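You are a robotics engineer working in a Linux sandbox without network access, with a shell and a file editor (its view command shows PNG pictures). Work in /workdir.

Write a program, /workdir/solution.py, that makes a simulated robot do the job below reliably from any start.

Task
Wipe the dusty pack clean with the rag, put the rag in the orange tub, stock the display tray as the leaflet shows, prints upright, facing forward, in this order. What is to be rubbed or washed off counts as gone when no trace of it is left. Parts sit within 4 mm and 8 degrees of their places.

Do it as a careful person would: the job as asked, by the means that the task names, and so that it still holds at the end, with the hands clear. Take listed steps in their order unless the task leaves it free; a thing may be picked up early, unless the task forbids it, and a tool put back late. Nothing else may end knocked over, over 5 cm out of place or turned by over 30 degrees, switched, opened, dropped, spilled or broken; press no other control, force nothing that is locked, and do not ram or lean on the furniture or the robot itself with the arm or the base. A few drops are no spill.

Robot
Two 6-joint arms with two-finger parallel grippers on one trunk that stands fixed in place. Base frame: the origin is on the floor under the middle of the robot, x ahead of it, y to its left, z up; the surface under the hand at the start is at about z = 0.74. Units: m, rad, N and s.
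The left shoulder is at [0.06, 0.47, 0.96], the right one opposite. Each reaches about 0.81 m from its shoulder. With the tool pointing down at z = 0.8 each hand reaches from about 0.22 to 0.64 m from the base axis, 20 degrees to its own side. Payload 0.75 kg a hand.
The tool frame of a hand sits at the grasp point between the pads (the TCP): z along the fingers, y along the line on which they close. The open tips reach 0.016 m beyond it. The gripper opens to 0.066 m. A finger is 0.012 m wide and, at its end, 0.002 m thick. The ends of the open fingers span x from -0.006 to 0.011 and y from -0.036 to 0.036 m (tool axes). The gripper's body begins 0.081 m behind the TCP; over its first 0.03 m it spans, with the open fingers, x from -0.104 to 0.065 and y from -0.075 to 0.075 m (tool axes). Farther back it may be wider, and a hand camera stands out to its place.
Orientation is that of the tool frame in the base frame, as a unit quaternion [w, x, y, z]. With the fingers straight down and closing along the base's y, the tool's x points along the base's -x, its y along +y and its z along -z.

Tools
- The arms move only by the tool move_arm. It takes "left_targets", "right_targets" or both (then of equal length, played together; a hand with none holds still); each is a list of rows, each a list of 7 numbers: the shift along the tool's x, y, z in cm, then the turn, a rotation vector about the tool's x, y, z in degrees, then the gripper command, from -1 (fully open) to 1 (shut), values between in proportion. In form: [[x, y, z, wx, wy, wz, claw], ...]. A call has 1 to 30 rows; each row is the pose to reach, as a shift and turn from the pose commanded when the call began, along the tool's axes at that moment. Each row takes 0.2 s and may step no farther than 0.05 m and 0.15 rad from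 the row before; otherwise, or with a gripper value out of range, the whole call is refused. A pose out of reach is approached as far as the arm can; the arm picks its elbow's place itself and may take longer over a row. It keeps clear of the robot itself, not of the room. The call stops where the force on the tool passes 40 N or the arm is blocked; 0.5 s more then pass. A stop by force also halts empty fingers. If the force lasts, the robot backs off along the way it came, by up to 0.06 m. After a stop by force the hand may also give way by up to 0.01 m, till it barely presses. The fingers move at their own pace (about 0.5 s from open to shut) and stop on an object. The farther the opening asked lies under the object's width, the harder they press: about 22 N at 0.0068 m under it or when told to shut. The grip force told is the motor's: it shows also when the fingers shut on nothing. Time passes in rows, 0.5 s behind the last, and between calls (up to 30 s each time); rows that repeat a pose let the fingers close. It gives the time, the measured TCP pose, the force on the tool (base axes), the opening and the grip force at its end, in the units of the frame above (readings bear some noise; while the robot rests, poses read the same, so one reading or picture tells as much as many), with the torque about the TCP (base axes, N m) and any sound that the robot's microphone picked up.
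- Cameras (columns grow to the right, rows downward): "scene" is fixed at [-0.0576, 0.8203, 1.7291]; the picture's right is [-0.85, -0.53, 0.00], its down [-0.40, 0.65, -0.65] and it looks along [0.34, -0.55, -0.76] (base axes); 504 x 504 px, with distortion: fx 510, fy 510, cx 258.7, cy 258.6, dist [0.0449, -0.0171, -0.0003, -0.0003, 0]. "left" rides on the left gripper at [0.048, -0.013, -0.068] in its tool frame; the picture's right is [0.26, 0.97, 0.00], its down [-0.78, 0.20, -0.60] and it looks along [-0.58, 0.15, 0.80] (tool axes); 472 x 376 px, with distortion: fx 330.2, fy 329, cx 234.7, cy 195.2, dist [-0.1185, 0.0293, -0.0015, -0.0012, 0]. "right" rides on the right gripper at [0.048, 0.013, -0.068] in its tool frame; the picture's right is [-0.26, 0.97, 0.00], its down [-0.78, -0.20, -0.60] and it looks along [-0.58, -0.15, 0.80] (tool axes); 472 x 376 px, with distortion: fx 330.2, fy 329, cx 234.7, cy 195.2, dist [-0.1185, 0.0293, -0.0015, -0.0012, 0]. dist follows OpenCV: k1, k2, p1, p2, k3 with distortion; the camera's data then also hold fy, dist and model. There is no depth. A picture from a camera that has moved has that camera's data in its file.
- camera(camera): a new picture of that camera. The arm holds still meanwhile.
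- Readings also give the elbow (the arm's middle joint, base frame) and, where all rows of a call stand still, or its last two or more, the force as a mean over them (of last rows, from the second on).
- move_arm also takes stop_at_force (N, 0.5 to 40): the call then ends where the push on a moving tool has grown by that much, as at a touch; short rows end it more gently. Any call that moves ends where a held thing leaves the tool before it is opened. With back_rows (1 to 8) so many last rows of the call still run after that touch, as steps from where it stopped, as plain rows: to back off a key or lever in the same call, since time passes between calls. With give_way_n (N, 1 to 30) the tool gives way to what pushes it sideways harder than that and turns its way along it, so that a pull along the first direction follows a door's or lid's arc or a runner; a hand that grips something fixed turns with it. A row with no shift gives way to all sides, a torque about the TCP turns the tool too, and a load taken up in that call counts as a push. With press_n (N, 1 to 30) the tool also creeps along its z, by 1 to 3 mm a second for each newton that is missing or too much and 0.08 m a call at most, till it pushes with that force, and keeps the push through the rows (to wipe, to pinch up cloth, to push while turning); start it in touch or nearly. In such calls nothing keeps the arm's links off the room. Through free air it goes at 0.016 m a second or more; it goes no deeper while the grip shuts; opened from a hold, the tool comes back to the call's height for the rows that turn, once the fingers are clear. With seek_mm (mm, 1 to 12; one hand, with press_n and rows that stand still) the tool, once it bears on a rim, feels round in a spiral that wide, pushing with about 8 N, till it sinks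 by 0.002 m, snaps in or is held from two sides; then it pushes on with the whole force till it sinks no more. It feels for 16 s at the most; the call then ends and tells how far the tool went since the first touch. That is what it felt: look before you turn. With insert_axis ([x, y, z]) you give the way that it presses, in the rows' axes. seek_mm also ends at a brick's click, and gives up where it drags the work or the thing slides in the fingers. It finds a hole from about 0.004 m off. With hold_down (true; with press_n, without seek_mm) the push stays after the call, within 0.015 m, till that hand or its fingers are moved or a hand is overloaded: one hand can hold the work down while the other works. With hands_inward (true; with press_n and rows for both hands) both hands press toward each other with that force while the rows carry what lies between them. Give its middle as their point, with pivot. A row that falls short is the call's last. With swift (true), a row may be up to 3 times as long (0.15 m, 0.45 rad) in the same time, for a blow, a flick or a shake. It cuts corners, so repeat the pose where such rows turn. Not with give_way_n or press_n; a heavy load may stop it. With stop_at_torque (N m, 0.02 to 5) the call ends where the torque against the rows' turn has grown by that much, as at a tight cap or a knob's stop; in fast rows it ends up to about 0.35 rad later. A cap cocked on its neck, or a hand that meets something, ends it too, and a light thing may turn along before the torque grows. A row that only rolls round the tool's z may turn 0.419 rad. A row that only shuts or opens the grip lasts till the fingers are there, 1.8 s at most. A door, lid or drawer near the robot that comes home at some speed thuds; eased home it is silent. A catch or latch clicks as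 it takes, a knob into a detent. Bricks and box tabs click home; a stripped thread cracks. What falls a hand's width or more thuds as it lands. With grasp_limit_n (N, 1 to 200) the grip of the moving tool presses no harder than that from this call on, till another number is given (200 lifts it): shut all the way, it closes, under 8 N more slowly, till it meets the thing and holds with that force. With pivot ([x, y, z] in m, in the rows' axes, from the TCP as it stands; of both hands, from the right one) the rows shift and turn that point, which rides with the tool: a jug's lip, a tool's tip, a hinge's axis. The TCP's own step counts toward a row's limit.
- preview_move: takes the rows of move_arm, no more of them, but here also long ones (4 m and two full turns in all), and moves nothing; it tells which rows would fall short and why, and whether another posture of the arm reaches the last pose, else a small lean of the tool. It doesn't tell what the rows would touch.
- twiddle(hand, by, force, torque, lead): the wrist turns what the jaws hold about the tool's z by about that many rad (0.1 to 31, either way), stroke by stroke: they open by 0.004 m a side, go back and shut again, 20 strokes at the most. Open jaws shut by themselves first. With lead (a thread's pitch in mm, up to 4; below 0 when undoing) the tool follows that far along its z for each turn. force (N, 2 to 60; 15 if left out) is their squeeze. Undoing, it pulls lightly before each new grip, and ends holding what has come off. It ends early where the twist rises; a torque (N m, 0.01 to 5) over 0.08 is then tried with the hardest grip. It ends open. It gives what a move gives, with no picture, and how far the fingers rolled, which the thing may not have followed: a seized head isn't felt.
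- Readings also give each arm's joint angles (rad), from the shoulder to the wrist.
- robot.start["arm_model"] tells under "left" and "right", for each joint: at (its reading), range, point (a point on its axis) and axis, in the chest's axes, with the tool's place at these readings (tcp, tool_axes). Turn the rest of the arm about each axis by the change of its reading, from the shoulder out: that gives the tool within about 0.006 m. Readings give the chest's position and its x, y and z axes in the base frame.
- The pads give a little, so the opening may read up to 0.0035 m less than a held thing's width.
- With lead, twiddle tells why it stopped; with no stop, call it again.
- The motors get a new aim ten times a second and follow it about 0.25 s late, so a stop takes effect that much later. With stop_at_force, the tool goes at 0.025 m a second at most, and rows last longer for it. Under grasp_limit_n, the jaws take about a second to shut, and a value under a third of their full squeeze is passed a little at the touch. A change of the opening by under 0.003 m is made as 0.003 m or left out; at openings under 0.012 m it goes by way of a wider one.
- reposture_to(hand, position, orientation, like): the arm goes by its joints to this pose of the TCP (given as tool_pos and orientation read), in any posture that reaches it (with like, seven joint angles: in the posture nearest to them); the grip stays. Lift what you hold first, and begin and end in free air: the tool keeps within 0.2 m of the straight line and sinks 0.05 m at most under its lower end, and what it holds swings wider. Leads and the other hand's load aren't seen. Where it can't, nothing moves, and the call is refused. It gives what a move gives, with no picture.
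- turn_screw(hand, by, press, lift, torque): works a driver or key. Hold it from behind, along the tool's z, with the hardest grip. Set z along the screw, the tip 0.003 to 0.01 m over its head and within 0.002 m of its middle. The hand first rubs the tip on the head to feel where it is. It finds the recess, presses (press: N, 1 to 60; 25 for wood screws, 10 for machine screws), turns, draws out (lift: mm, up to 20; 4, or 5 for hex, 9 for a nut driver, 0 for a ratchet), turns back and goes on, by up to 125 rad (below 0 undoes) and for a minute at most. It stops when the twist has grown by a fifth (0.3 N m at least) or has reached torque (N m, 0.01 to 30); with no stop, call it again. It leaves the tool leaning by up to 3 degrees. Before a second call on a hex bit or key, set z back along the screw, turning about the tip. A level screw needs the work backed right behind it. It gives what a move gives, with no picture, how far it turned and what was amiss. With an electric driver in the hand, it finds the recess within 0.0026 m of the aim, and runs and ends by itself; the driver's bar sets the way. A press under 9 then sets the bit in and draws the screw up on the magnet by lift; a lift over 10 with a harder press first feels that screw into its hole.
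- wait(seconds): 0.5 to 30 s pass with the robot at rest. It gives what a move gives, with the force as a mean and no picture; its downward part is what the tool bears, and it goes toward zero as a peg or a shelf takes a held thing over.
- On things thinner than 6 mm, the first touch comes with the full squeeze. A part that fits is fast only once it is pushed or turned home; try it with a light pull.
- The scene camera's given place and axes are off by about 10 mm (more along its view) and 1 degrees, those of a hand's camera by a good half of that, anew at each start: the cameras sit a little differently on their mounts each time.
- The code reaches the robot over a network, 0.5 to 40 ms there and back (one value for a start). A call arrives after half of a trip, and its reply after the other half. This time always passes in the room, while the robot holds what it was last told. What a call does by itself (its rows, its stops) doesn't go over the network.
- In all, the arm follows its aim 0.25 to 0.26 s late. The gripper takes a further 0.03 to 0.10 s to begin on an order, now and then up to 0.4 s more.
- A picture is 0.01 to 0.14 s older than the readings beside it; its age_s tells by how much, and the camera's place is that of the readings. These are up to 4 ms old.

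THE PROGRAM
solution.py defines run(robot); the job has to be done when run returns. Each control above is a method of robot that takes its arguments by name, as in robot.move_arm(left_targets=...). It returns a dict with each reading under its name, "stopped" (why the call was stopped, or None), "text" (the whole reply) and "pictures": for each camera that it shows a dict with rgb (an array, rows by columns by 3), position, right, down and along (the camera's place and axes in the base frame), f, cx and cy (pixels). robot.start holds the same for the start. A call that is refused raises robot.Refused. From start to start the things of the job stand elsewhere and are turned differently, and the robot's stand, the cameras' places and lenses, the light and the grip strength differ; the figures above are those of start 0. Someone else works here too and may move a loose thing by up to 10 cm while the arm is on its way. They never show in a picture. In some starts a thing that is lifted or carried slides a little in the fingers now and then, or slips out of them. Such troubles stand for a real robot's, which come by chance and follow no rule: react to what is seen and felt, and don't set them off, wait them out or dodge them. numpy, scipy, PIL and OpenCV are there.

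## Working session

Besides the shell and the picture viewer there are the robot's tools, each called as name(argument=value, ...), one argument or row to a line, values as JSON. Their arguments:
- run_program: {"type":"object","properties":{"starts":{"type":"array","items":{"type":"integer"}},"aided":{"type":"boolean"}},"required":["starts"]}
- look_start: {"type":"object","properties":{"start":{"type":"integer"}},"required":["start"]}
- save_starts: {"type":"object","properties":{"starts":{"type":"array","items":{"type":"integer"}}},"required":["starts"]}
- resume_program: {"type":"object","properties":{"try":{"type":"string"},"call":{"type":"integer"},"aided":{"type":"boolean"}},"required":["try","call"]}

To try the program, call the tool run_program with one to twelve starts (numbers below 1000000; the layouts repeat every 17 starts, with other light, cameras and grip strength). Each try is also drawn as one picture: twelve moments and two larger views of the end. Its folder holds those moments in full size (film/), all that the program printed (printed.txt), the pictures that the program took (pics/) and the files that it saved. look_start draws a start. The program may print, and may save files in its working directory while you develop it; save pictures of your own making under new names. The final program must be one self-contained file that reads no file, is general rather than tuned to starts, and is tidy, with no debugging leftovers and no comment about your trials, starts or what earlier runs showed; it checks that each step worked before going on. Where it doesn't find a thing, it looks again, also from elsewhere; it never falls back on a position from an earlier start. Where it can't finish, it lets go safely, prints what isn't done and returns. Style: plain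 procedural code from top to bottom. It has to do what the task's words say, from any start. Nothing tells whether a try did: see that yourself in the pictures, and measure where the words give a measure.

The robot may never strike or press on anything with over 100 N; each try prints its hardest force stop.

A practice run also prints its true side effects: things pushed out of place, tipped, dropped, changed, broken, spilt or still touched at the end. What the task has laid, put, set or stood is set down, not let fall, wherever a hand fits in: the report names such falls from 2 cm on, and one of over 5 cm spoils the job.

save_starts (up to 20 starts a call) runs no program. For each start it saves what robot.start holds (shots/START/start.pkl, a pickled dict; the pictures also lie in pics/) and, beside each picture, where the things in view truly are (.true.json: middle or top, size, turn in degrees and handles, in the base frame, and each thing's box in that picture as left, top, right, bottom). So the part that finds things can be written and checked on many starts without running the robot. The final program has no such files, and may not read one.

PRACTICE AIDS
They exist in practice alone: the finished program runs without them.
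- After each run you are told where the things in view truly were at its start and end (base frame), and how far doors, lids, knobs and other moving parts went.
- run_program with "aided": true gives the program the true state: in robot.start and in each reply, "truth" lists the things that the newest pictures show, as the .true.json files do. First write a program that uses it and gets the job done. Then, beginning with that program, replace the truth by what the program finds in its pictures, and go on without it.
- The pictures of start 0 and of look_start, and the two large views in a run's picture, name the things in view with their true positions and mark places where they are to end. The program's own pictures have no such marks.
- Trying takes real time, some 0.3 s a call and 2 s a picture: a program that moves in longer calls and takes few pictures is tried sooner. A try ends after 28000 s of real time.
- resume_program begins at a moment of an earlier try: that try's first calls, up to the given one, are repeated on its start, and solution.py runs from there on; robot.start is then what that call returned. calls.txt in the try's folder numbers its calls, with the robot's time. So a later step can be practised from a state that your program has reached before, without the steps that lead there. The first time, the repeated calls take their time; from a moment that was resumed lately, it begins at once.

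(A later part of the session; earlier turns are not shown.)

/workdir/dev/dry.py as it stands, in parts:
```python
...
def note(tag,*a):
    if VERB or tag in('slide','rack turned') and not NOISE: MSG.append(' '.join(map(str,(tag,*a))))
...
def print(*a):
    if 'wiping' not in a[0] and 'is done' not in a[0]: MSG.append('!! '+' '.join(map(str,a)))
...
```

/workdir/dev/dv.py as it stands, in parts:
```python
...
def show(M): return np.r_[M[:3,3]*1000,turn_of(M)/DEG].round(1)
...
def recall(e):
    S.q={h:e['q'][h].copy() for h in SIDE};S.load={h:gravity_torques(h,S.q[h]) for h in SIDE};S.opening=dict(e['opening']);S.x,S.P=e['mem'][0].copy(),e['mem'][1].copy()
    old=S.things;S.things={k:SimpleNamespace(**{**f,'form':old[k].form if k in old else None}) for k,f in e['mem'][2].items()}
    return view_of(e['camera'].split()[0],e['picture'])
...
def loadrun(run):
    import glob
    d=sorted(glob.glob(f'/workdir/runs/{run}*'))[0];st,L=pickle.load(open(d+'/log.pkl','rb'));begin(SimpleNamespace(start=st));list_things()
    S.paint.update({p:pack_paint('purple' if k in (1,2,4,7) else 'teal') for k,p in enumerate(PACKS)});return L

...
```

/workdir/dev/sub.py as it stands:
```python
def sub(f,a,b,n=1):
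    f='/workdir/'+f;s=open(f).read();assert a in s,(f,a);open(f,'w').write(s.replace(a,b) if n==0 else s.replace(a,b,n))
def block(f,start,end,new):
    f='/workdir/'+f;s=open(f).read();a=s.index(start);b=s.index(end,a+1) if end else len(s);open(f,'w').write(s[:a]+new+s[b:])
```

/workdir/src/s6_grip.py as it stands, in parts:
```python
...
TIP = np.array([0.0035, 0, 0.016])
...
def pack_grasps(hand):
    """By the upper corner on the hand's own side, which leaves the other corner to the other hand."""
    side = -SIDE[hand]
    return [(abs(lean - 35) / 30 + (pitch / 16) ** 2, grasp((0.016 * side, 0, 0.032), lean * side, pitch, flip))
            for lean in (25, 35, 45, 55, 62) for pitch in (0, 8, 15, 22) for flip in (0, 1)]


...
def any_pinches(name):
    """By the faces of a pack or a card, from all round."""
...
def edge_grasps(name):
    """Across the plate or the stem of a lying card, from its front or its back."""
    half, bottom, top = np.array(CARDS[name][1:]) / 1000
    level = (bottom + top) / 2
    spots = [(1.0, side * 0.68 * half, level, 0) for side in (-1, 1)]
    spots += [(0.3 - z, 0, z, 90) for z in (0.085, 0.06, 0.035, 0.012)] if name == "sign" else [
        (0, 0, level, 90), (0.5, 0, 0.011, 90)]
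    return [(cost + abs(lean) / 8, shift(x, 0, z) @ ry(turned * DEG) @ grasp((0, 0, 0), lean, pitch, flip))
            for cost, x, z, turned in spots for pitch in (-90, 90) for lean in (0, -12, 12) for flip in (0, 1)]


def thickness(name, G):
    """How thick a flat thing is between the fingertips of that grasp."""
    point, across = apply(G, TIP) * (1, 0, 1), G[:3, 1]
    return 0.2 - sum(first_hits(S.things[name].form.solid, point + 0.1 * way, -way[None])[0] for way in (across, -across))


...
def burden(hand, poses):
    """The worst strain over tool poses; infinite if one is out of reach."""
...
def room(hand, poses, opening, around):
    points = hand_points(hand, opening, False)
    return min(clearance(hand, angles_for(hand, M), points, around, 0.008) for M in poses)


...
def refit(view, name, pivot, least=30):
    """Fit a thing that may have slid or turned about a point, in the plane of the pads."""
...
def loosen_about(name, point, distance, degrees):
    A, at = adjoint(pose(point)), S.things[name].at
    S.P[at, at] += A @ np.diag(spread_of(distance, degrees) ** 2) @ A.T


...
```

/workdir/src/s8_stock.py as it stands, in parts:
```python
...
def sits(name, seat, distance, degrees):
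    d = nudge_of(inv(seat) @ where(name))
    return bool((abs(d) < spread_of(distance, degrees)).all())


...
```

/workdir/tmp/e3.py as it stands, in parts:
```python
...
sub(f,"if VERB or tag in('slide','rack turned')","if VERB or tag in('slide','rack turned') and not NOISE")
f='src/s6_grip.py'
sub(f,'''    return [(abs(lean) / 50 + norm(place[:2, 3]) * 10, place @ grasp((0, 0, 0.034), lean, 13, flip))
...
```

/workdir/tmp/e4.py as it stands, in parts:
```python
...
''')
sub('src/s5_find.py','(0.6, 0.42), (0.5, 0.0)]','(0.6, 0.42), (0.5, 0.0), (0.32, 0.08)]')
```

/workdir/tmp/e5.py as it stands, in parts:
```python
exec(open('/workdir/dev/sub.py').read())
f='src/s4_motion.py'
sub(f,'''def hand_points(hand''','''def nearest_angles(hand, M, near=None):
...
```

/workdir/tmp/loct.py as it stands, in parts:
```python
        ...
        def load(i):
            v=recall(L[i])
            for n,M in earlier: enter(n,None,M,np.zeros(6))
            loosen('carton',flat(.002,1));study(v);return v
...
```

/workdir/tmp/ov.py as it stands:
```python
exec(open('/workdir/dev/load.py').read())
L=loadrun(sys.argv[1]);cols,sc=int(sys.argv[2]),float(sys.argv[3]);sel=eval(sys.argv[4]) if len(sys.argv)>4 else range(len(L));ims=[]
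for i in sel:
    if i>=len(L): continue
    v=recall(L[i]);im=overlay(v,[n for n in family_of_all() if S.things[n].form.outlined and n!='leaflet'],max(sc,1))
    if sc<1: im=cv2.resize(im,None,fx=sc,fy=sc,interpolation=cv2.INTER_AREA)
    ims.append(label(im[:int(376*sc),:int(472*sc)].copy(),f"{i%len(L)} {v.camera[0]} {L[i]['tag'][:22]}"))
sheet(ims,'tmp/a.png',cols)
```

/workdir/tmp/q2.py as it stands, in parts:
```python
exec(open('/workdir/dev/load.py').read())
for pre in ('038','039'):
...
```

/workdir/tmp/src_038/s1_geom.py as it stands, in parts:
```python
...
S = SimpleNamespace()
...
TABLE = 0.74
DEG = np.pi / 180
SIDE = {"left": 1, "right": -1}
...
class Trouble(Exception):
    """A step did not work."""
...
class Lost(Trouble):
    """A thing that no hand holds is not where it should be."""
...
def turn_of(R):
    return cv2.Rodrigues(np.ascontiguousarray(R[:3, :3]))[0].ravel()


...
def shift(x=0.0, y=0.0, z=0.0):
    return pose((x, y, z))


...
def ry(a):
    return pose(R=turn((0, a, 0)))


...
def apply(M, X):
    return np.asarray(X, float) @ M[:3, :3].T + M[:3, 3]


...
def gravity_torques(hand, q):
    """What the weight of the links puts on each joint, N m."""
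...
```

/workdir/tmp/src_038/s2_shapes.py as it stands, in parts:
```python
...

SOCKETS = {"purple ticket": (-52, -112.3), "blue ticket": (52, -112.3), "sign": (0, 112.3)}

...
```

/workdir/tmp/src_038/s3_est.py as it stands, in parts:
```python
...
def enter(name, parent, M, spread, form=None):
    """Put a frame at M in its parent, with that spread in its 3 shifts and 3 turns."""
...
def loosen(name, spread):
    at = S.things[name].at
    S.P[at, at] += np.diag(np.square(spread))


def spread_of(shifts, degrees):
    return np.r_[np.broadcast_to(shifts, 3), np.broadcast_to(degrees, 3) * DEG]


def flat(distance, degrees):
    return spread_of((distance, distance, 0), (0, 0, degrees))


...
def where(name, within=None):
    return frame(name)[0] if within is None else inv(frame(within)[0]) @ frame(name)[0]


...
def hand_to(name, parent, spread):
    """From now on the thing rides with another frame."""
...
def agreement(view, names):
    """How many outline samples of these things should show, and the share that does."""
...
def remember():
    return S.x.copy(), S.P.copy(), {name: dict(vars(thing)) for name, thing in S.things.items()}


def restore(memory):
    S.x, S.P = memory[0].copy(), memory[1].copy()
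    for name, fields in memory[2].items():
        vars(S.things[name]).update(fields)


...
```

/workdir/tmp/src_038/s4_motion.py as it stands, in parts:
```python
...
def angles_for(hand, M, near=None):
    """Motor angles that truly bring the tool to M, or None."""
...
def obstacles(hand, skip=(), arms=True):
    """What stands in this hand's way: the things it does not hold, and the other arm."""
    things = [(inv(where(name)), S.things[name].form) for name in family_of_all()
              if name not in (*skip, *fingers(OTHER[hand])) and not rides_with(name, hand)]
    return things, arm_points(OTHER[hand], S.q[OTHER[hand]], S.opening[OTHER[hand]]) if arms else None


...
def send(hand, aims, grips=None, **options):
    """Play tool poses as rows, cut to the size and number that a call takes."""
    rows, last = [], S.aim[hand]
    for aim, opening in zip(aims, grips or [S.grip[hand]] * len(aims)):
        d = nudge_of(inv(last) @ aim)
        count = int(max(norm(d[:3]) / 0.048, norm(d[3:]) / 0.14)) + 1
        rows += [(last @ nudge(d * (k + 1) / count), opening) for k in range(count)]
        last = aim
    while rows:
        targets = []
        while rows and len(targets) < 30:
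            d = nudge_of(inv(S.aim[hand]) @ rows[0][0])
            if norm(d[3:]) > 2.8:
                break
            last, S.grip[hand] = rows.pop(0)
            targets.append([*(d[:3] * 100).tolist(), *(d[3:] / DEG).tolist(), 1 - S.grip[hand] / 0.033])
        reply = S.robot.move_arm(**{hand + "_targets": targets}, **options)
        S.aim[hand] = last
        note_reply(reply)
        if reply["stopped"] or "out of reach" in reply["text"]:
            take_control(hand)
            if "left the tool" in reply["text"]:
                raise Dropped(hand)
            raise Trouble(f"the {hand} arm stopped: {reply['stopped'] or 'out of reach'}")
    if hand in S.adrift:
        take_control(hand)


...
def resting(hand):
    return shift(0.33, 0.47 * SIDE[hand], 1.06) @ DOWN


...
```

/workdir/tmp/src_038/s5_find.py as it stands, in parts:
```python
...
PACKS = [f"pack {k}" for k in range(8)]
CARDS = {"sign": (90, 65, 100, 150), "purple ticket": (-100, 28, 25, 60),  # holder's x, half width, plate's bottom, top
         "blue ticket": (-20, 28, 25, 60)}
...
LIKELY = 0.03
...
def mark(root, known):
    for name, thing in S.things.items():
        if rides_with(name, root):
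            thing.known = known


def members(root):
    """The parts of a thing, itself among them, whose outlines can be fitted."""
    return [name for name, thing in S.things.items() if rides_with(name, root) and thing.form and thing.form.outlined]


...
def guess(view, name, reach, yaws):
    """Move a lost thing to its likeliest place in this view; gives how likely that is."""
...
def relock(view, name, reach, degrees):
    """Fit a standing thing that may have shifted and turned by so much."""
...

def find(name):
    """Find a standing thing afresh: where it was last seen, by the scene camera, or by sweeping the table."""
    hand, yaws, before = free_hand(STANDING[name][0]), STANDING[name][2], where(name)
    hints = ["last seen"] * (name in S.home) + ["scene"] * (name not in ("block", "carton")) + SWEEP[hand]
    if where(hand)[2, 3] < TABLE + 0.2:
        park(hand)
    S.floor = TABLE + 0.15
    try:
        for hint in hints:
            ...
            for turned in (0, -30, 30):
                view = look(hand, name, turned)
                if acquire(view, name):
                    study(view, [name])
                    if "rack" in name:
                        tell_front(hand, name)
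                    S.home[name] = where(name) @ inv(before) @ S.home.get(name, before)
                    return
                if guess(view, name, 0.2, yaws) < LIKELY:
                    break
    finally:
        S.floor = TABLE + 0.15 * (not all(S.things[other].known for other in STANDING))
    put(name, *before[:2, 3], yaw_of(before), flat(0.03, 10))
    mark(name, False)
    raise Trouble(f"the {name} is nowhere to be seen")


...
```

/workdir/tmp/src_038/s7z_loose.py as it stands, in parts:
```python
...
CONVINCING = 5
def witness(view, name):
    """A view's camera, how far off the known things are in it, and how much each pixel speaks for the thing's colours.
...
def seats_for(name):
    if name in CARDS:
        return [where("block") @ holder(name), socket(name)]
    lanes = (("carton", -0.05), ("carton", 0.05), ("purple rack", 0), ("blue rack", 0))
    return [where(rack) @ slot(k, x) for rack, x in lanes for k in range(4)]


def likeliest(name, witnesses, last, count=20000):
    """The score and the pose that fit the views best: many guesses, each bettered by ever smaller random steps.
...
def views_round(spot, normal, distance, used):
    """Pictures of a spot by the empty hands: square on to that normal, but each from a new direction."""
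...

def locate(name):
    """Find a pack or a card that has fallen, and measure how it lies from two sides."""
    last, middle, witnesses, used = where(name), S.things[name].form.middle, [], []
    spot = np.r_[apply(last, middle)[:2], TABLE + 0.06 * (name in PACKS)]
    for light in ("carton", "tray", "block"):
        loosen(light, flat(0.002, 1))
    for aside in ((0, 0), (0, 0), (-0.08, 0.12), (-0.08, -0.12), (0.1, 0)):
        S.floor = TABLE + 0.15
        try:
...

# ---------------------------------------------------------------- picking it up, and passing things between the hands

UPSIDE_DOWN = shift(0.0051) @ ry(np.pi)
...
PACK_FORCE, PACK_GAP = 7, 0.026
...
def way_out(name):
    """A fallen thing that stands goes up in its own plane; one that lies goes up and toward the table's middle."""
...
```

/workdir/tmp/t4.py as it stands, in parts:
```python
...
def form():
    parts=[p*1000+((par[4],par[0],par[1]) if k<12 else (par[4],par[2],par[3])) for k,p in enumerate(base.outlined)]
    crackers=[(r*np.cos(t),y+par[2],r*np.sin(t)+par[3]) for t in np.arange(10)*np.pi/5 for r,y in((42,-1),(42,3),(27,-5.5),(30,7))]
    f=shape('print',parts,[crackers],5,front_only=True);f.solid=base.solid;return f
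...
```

View /workdir/tmp/a.png

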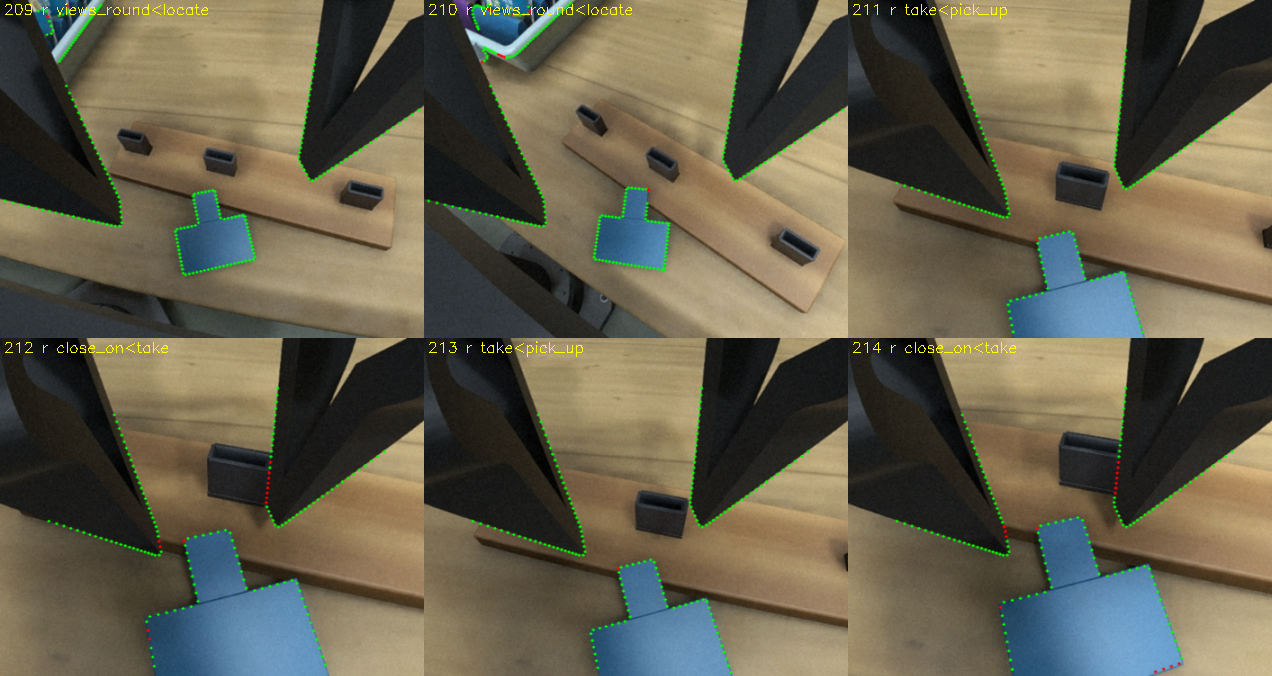

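```bash
cd /workdir && grep -n "def lock_on" -A32 src/s3_est.py; grep -n "def agreement" -A14 src/s3_est.py; grep -n "def holds_true" -A10 src/s3_est.py; cat dev/load.py | head -30; grep -n "def recall" -A12 dev/dv.py; python tmp/ov.py 041_start94 4 0.68 "[118,119,120,121,139,140,141,142]"
```

```text
363:def lock_on(view, names, least, spans=None):
364-    """Fit these things' outlines, and keep the result only if the picture bears it out."""
365-    memory = remember()
366-    surprise = adjust(view, names, spans or spans_for(view, names))
367-    count, share = agreement(view, names)
368-    if count >= least and share >= 0.64 and surprise < 30 + 3 * len(names):
369-        return count * share
370-    restore(memory)
371-    return 0
372-
373-
374-def holds_true(view, names, least):
375-    """Whether the picture bears out these things' poses as they stand."""
376-    count, share = agreement(view, names)
377-    return count >= least and share > 0.7
378-
379-
380-def grid(*axes):
381-    return np.stack(np.meshgrid(*axes), -1).reshape(-1, len(axes))
382-
383-
384-def steps_to(reach, step):
385-    return np.arange(-round(reach / step), round(reach / step) + 1) * step
386-
387-
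388-def best_matches(view, root, names, turns, shifts, width):
389-    """Turns and shifts in the root's frame, ranked by how well the things' colours then end at their outlines."""
390-    to_camera, sides, found = where(root, view.camera), [], []
391-    for name in names:
392-        points, _, out = outline(view, name)
393-        sides += [(view.colours[S.things[name].form.colour], sign, apply(where(name, root), points - sign * width * out))
394-                  for sign in (-1, 1) if len(points)]
395-    for R in turns if sides else ():
329:def agreement(view, names):
330-    """How many outline samples of these things should show, and the share that does."""
331-    fits = [np.zeros(0)]
332-    for name in names:
333-        samples = outline(view, name)
334-        if len(samples[0]):
335-            _, offset, clear = find_edges(view, name, samples, 3)
336-            slack = S.things[name].form.slack * view.picture["f"] / norm(where(name, view.camera)[:3, 3])
337-            fits.append((clear > 0) & (abs(offset) < 1.2 + slack))
338-    fits = np.concatenate(fits)
339-    return len(fits), fits.sum() / max(len(fits), 1)
340-
341-
342-def remember():
343-    return S.x.copy(), S.P.copy(), {name: dict(vars(thing)) for name, thing in S.things.items()}
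374:def holds_true(view, names, least):
375-    """Whether the picture bears out these things' poses as they stand."""
376-    count, share = agreement(view, names)
377-    return count >= least and share > 0.7
378-
379-
380-def grid(*axes):
381-    return np.stack(np.meshgrid(*axes), -1).reshape(-1, len(axes))
382-
383-
384-def steps_to(reach, step):
import glob
for _f in sorted(glob.glob('/workdir/src/s[1-9]*.py'))+['/workdir/dev/dv.py']: exec(compile(open(_f).read(),_f,'exec'))
if os.path.exists('/workdir/tmp/a.png'): os.remove('/workdir/tmp/a.png')
26:def recall(e):
27-    S.q={h:e['q'][h].copy() for h in SIDE};S.load={h:gravity_torques(h,S.q[h]) for h in SIDE};S.opening=dict(e['opening']);S.x,S.P=e['mem'][0].copy(),e['mem'][1].copy()
28-    old=S.things;S.things={k:SimpleNamespace(**{**f,'form':old[k].form if k in old else None}) for k,f in e['mem'][2].items()}
29-    return view_of(e['camera'].split()[0],e['picture'])
30-TRUE={}
31-def truths(r):
32-    for t in r.get('truth',[]): TRUE[t['name']]=t
33-    return r.get('truth',[])
34-def tpose(name): t=TRUE[name];return on_table(*t.get('centre',t.get('top'))[:2],t['yaw']*DEG)
35-def state(h): return f"t={S.reply['t']:.0f} op={S.opening[h]*1000:.1f} g={S.reply[h+'_grip_force']} F={S.reply[h+'_force']}"
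36-def fitshape(obs,build,par,free,spans,prior=2.0,loose=(.003,1.5)):
37-    """obs: list of (entry-like recall function giving view, name). per-observation pose is free."""
38-    from scipy.spatial import cKDTree
```

View /workdir/tmp/a.png

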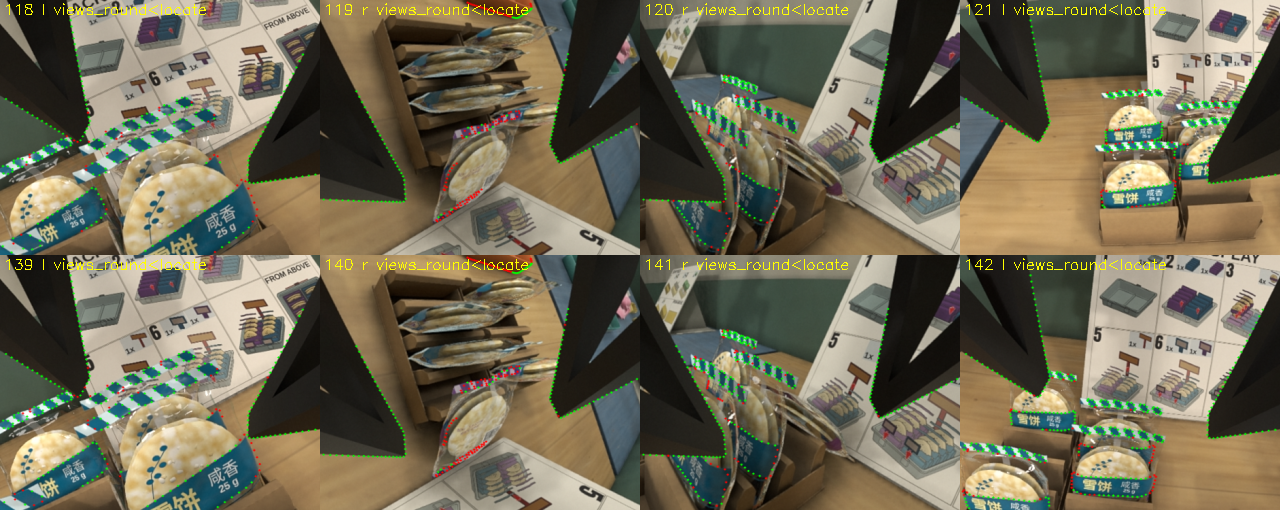

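```bash
cd /workdir && cat > tmp/q.py <<'E'
exec(open('/workdir/dev/load.py').read())
def opts(name):
    for h in SIDE: S.q[h]=S.goal[h]=angles_for(h,resting(h));S.load[h]=gravity_torques(h,S.q[h]);S.opening[h]=.066
    S.floor=TABLE
    way,back=way_out(name),shift(z=-.05);out=[]
    for hand in SIDE:
        gs=([(c-1.5,G) for c,G in pack_grasps(hand)]+any_pinches(name)) if name in PACKS else any_pinches(name)+edge_grasps(name)
        around=obstacles(hand,[name])
        for c,G in gs:
            b=burden(hand,[way[0]@G@back]+[M@G for M in way])
            if b<np.inf:
                op=PACK_GAP if name in PACKS else min(thickness(name,G)+.022,.066)
                out.append((round(room(hand,[way[0]@G,way[0]@G@back],op,around)*1000,1),round(room(hand,[way[0]@G],thickness(name,G),around)*1000,1),round(c+b,1),hand,(apply(G,TIP)*1000).round(),G[:3,2].round(2),round(thickness(name,G)*1000)))
    print(name,len(out))
    for o in sorted(out,key=lambda o:-o[0])[:14]: print('  ',*o)
L=loadrun('041_start94');recall(L[119]);print(show(where('pack 7')));opts('pack 7')
L=loadrun('041_start99');recall(L[211]);print(show(where('blue ticket')),show(where('block')));opts('blue ticket')
E
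python tmp/q.py
```

```text
[618.6  73.6 785.3  30.2 -32.  -82.9]
pack 7 120
   10.6 12.8 1.1 right [16.  0. 32.] [-0.82  0.08 -0.57] 18
   6.5 8.0 1.3 right [16.  0. 32.] [-0.82  0.08 -0.57] 18
   2.4 4.0 2.6 right [16.  0. 32.] [-0.69  0.21 -0.69] 18
   1.6 4.2 3.1 right [16.  0. 32.] [-0.71  0.26 -0.66] 19
   1.0 -0.7 2.8 left [-16.   0.  32.] [ 0.37 -0.35 -0.86] 19
   1.0 1.5 0.1 right [16.  0. 32.] [-0.57  0.   -0.82] 18
   0.6 2.1 0.3 right [16.  0. 32.] [-0.57  0.11 -0.81] 18
   0.1 -1.0 4.3 left [ 0.  0. 32.] [ 0.64 -0.29 -0.71] 19
   0.0 -0.7 3.7 left [-16.   0.  32.] [ 0.05 -0.29 -0.96] 19
   -0.1 0.9 2.9 left [-16.   0.  32.] [ 0.37 -0.35 -0.86] 19
   -0.3 0.3 2.5 right [16.  0. 32.] [-0.57  0.31 -0.76] 19
   -0.7 -0.1 3.5 left [ 0.  0. 32.] [ 0.34 -0.35 -0.87] 19
   -0.7 0.8 1.5 left [ 0.  0. 32.] [ 0.   -0.21 -0.98] 18
   -0.7 -0.4 3.7 right [16.  0. 32.] [-0.69  0.21 -0.69] 18
[ 268.8 -351.5  751.6   87.5  -59.4  -48.8] [ 291.7 -380.7  740.     0.     0.   -97. ]
blue ticket 30
   5.4 5.4 2.2 right [ 0.  0. 11.] [-0.   -0.98  0.21] 18
   -20.3 -20.3 1.9 right [ 0.  0. 42.] [-0.   -0.98  0.21] 56
   -26.3 -26.3 3.5 right [19.  0. 42.] [-0.21 -0.98 -0.  ] 35
   -35.1 -31.5 3.8 right [-19.   0.  42.] [-0.21 -0.98 -0.  ] 35
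   -39.4 -31.8 3.2 right [19.  0. 42.] [ 0.21 -0.98 -0.  ] 35
   -46.3 -43.5 2.9 right [-19.   0.  42.] [ 0.21 -0.98 -0.  ] 35
   -48.4 -48.4 1.0 right [ 0.  0. 15.] [-0.34  0.    0.94] 3
   -48.5 -48.5 1.0 right [ 0.  0. 15.] [0.34 0.   0.94] 3
   -48.8 -48.8 1.0 right [ 0.  0. 15.] [-0.34  0.    0.94] 3
   -49.0 -49.0 1.0 right [ 0.  0. 15.] [0.34 0.   0.94] 3
   -52.5 -52.5 1.3 right [ 0.  0. 15.] [-0.64  0.    0.77] 3
   -52.8 -52.8 1.4 right [-0.  0. 15.] [0.64 0.   0.77] 3
   -53.4 -53.4 1.3 right [ 0.  0. 15.] [-0.64  0.    0.77] 3
   -53.6 -53.6 1.4 right [ 0.  0. 15.] [0.64 0.   0.77] 3
```

```bash
cd /workdir && cp -r src tmp/src_041 && grep -n "^def enter" -A22 src/s3_est.py && python - <<'E'
exec(open('dev/sub.py').read())
block('src/s7z_loose.py','def locate(name):','\n# ---------------------------------------------------------------- picking it up','''def measure(name, witnesses):
    """Fit a fallen thing closely; gives whether two views bear that out. All views are added to the witnesses."""
    M, middle, fits = where(name), S.things[name].form.middle, 0
    for seat in seats_for(name):
        if name in CARDS and sits(name, seat, 0.005, 10):
            enter(name, None, seat, spread_of(0.001, 2))
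            return True
    loosen_about(name, middle, 0.004, 4)
    for _, view in zip(range(4), views_round(apply(M, middle), M[:3, 1], 0.24, [])):
        fits += refit(view, name, middle, 20)
        mark(name, False)
        witnesses.append(witness(view, name))
        mark(name, True)
        if fits == 2:
            return True
    return False


def locate(name):
    """Find a pack or a card that has fallen: look round where it was last, then farther and farther off.

    Where its outline cannot be fitted, the place that its colours point to for the third time has to do."""
    last, middle = where(name), S.things[name].form.middle
    spot = np.r_[apply(last, middle)[:2], TABLE + 0.06 * (name in PACKS)]
    for light in ("carton", "tray", "block"):
        loosen(light, flat(0.002, 1))
    for aside in ((0, 0), (-0.08, 0.12), (-0.08, -0.12), (0.1, 0), (0.08, -0.2), (0.08, 0.2)):
        witnesses, used, leads = [], [], []
        for rounds in range(4):
            S.floor = TABLE + 0.15
            try:
                views = views_round(spot + (*aside, 0), last[:3, 1] / 3, 0.3, used)
                witnesses += [witness(view, name) for _, view in zip(range(3), views)]
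            finally:
                S.floor = TABLE
            if not witnesses:
                break
            score, M = max((likeliest(name, witnesses, near) for near in [shift(*aside) @ last] + leads), key=lambda fit: fit[0])
            note("likeliest", name, f"{score:.1f}", show(M))
            if score > CONVINCING:
                if name in PACKS and np.trace(inv(last) @ M @ ry(np.pi)) > np.trace(inv(last) @ M):
                    M = M @ UPSIDE_DOWN
                leads.append(M)
                enter(name, None, M, np.zeros(6))
                if measure(name, witnesses) or len(leads) == 3:
                    note("located", name, show(where(name)))
                    if name in PACKS and norm(turn_of(inv(last) @ where(name))) > 60 * DEG:
                        S.tumbled.add(name)
                    return
                mark(name, False)
            elif rounds or score < CONVINCING / 2 and any(aside):
                break
    enter(name, None, last, np.zeros(6))
    mark(name, False)
    raise Trouble(f"the {name} is nowhere to be seen")

''')
sub('src/s6_grip.py','for lean in (0, -12, 12) for flip in (0, 1)]','\n            for lean in (0, -12, 12, -22, 22, -32, 32) for flip in (0, 1)]')
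sub('src/s6_grip.py','for pitch in (-90, 90) \n','for pitch in (-90, 90)\n')
sub('src/s4_motion.py','''            raise Trouble(f"the {hand} arm stopped: {reply['stopped'] or 'out of reach'}")''','''            raise Trouble(f"the {hand} arm has " + ("met something" if reply["stopped"] else "fallen short"))''')
sub('src/s5_find.py','''def find(name):''','''def single_out(view):
    """Break off if the carton fits this view once one of its packs is left out: that pack has shifted."""
    memory, packs, fits = remember(), members("carton"), []
    for pack in packs * (len(packs) > 1):
        hand_to(pack, None, np.zeros(6))
        if relock(view, "carton", 0.016, 7):
            fits.append((agreement(view, members("carton"))[1], pack, remember()))
        restore(memory)
    share, pack, fitted = max(fits, key=lambda fit: fit[0], default=(0, None, None))
    if share > 0.75:
        restore(fitted)
        raise Lost(pack)


def find(name):''')
sub('src/s5_find.py','''                    return
                if guess(view, name, 0.2, yaws) < LIKELY:
''','''                    return
                if name == "carton" and hint == "last seen":
                    single_out(view)
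                if guess(view, name, 0.2, yaws) < LIKELY:
''')
E
cat > tmp/q3.py <<'E'
exec(open('/workdir/dev/load.py').read())
L=loadrun('041_start92')
for i in (124,125,126):
    v=recall(L[i]);mark('carton',False);print(i,members('carton'),show(where('carton')),agreement(v,members('carton')))
    try: single_out(v);print('  none')
    except Lost as e: print('  lost',e,show(where('carton')),agreement(v,members('carton')))
E
python tmp/q3.py; python tmp/q.py | tail -15
```

```text
4:def enter(name, parent, M, spread, form=None):
5-    """Put a frame at M in its parent, with that spread in its 3 shifts and 3 turns."""
6-    if name not in S.things:
7-        size = len(S.x)
8-        S.things[name] = SimpleNamespace(at=slice(size, size + 6), form=form, arm=None)
9-        S.x, S.P = np.pad(S.x, (0, 6)), np.pad(S.P, (0, 6))
10-    thing = S.things[name]
11-    thing.parent, thing.pose, thing.known = parent, M, True
12-    S.x[thing.at] = S.P[thing.at, :] = S.P[:, thing.at] = 0
13-    loosen(name, spread)
14-
15-
16-def loosen(name, spread):
17-    at = S.things[name].at
18-    S.P[at, at] += np.diag(np.square(spread))
19-
20-
21-def spread_of(shifts, degrees):
22-    return np.r_[np.broadcast_to(shifts, 3), np.broadcast_to(degrees, 3) * DEG]
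23-
24-
25-def flat(distance, degrees):
26-    return spread_of((distance, distance, 0), (0, 0, degrees))
124 ['pack 0', 'pack 3', 'pack 6'] [661.4 192.5 740.    0.    0.  -31.4] (423, np.float64(0.26713947990543735))
  lost pack 6 [660.9 190.  740.    0.    0.  -31.6] (176, np.float64(0.8011363636363636))
125 ['pack 0', 'pack 3', 'pack 6'] [661.4 192.5 740.    0.    0.  -31.4] (423, np.float64(0.2624113475177305))
  lost pack 6 [660.9 190.1 740.    0.    0.  -31.6] (176, np.float64(0.8011363636363636))
126 ['pack 0', 'pack 3', 'pack 6'] [661.4 190.5 740.    0.    0.  -31. ] (422, np.float64(0.32701421800947866))
  lost pack 6 [660.5 190.2 740.    0.    0.  -32.2] (186, np.float64(0.7956989247311828))
blue ticket 44
   8.7 8.7 4.0 right [ 0.  0. 42.] [-0.   -0.85  0.53] 56
   5.4 5.4 2.2 right [ 0.  0. 11.] [-0.   -0.98  0.21] 18
   4.5 4.5 3.2 right [-0.  0. 11.] [-0.   -0.93  0.37] 18
   3.7 4.5 4.5 right [ 0.  0. 11.] [-0.   -0.85  0.53] 18
   -6.4 -6.4 2.8 right [-0.  0. 42.] [-0.   -0.93  0.37] 56
   -19.8 -19.8 5.2 right [19.  0. 42.] [-0.53 -0.85 -0.  ] 35
   -20.3 -20.3 1.9 right [ 0.  0. 42.] [-0.   -0.98  0.21] 56
   -24.1 -24.1 5.5 right [19.  0. 42.] [-0.37 -0.93 -0.  ] 35
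   -25.7 -25.7 4.2 right [19.  0. 42.] [-0.37 -0.93 -0.  ] 35
   -26.3 -26.3 3.5 right [19.  0. 42.] [-0.21 -0.98 -0.  ] 35
   -30.8 -30.8 5.4 right [-19.   0.  42.] [-0.53 -0.85 -0.  ] 35
   -32.8 -32.8 5.7 right [-19.   0.  42.] [-0.37 -0.93 -0.  ] 35
   -33.2 -30.7 4.5 right [-19.   0.  42.] [-0.37 -0.93 -0.  ] 35
   -35.1 -31.5 3.8 right [-19.   0.  42.] [-0.21 -0.98 -0.  ] 35
```

```bash
cd /workdir && ls && cat mk.sh final.sh && wc -l src/* && ls tmp | head -80 && ls runs 2>/dev/null | tail -5
```

```text
__pycache__
dev
dry.sh
dryn.sh
final.sh
mk.sh
mont.py
notes.txt
pics
runs
shots
solution.py
src
start0
tmp
#!/bin/bash
# mk.sh [extra files]: build solution.py from src + extras
cd /workdir; cat src/s[1-9]*.py "$@" > solution.py
#!/bin/bash
# final.sh: build solution.py without the note(...) lines
cd /workdir; cat src/s[1-9]*.py | grep -v -E '^\s*note\(' | cat -s | python3 -c "
import re,sys
s=sys.stdin.read()
s=re.sub(r'\n+(def |class |# -----)',r'\n\n\n\1',s)
s=re.sub(r'(# -----[^\n]*)\n+',r'\1\n\n',s)
s=re.sub(r'(\n    [^\n]*)\n\n(?=[A-Z_]+(, [A-Z_]+)* = )',lambda m:m.group(0) if m.group(1).rstrip().endswith(('}',']','\"\"\"')) and 'return' not in m.group(1) else m.group(1)+'\n\n\n',s)
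open('solution.py','w').write(s.rstrip()+'\n')"
python3 -m py_compile solution.py; wc -l solution.py
   188 src/s1_geom.py
   162 src/s2_shapes.py
   437 src/s3_est.py
   294 src/s4_motion.py
   306 src/s5_find.py
   312 src/s6_grip.py
   150 src/s7_wipe.py
   388 src/s7z_loose.py
   291 src/s8_stock.py
   119 src/s9_run.py
  2647 total
a92.png
a94.png
b.png
bias.py
bias2.py
big1.txt
big2.txt
c.png
cast.py
cast2.pkl
cast2.py
cast3.py
ck_r1.pkl
ck_s1.pkl
col.py
d0.txt
d1.txt
dm.py
dust.py
dust2.py
dust3.py
dust4.py
e1.py
e2.py
e3.py
e4.py
e5.py
e6.py
e7.py
e8.py
e9.py
ed.py
ed1.py
errs.py
f1.py
fails.py
fallen.py
fin.py
fin2.py
final1.py
final2.py
flip.py
kin.py
l1.py
l2.py
l3.py
l4.py
l5.py
loc.py
loct.py
ls.py
m0.png
m1.png
moves.py
mv.py
n0.txt
n1.txt
notes.txt
ov.py
packpar.pkl
pb.py
pb2.py
pics.py
pre.py
pv.py
q.py
q2.py
q3.py
rackposes.pkl
raw.py
rg.py
s0.png
sh.py
sh2.py
src_038
src_041
src_ctx6
t1.py
t10.py
t11.py
041_start88
041_start92
041_start94
041_start96
041_start99
```

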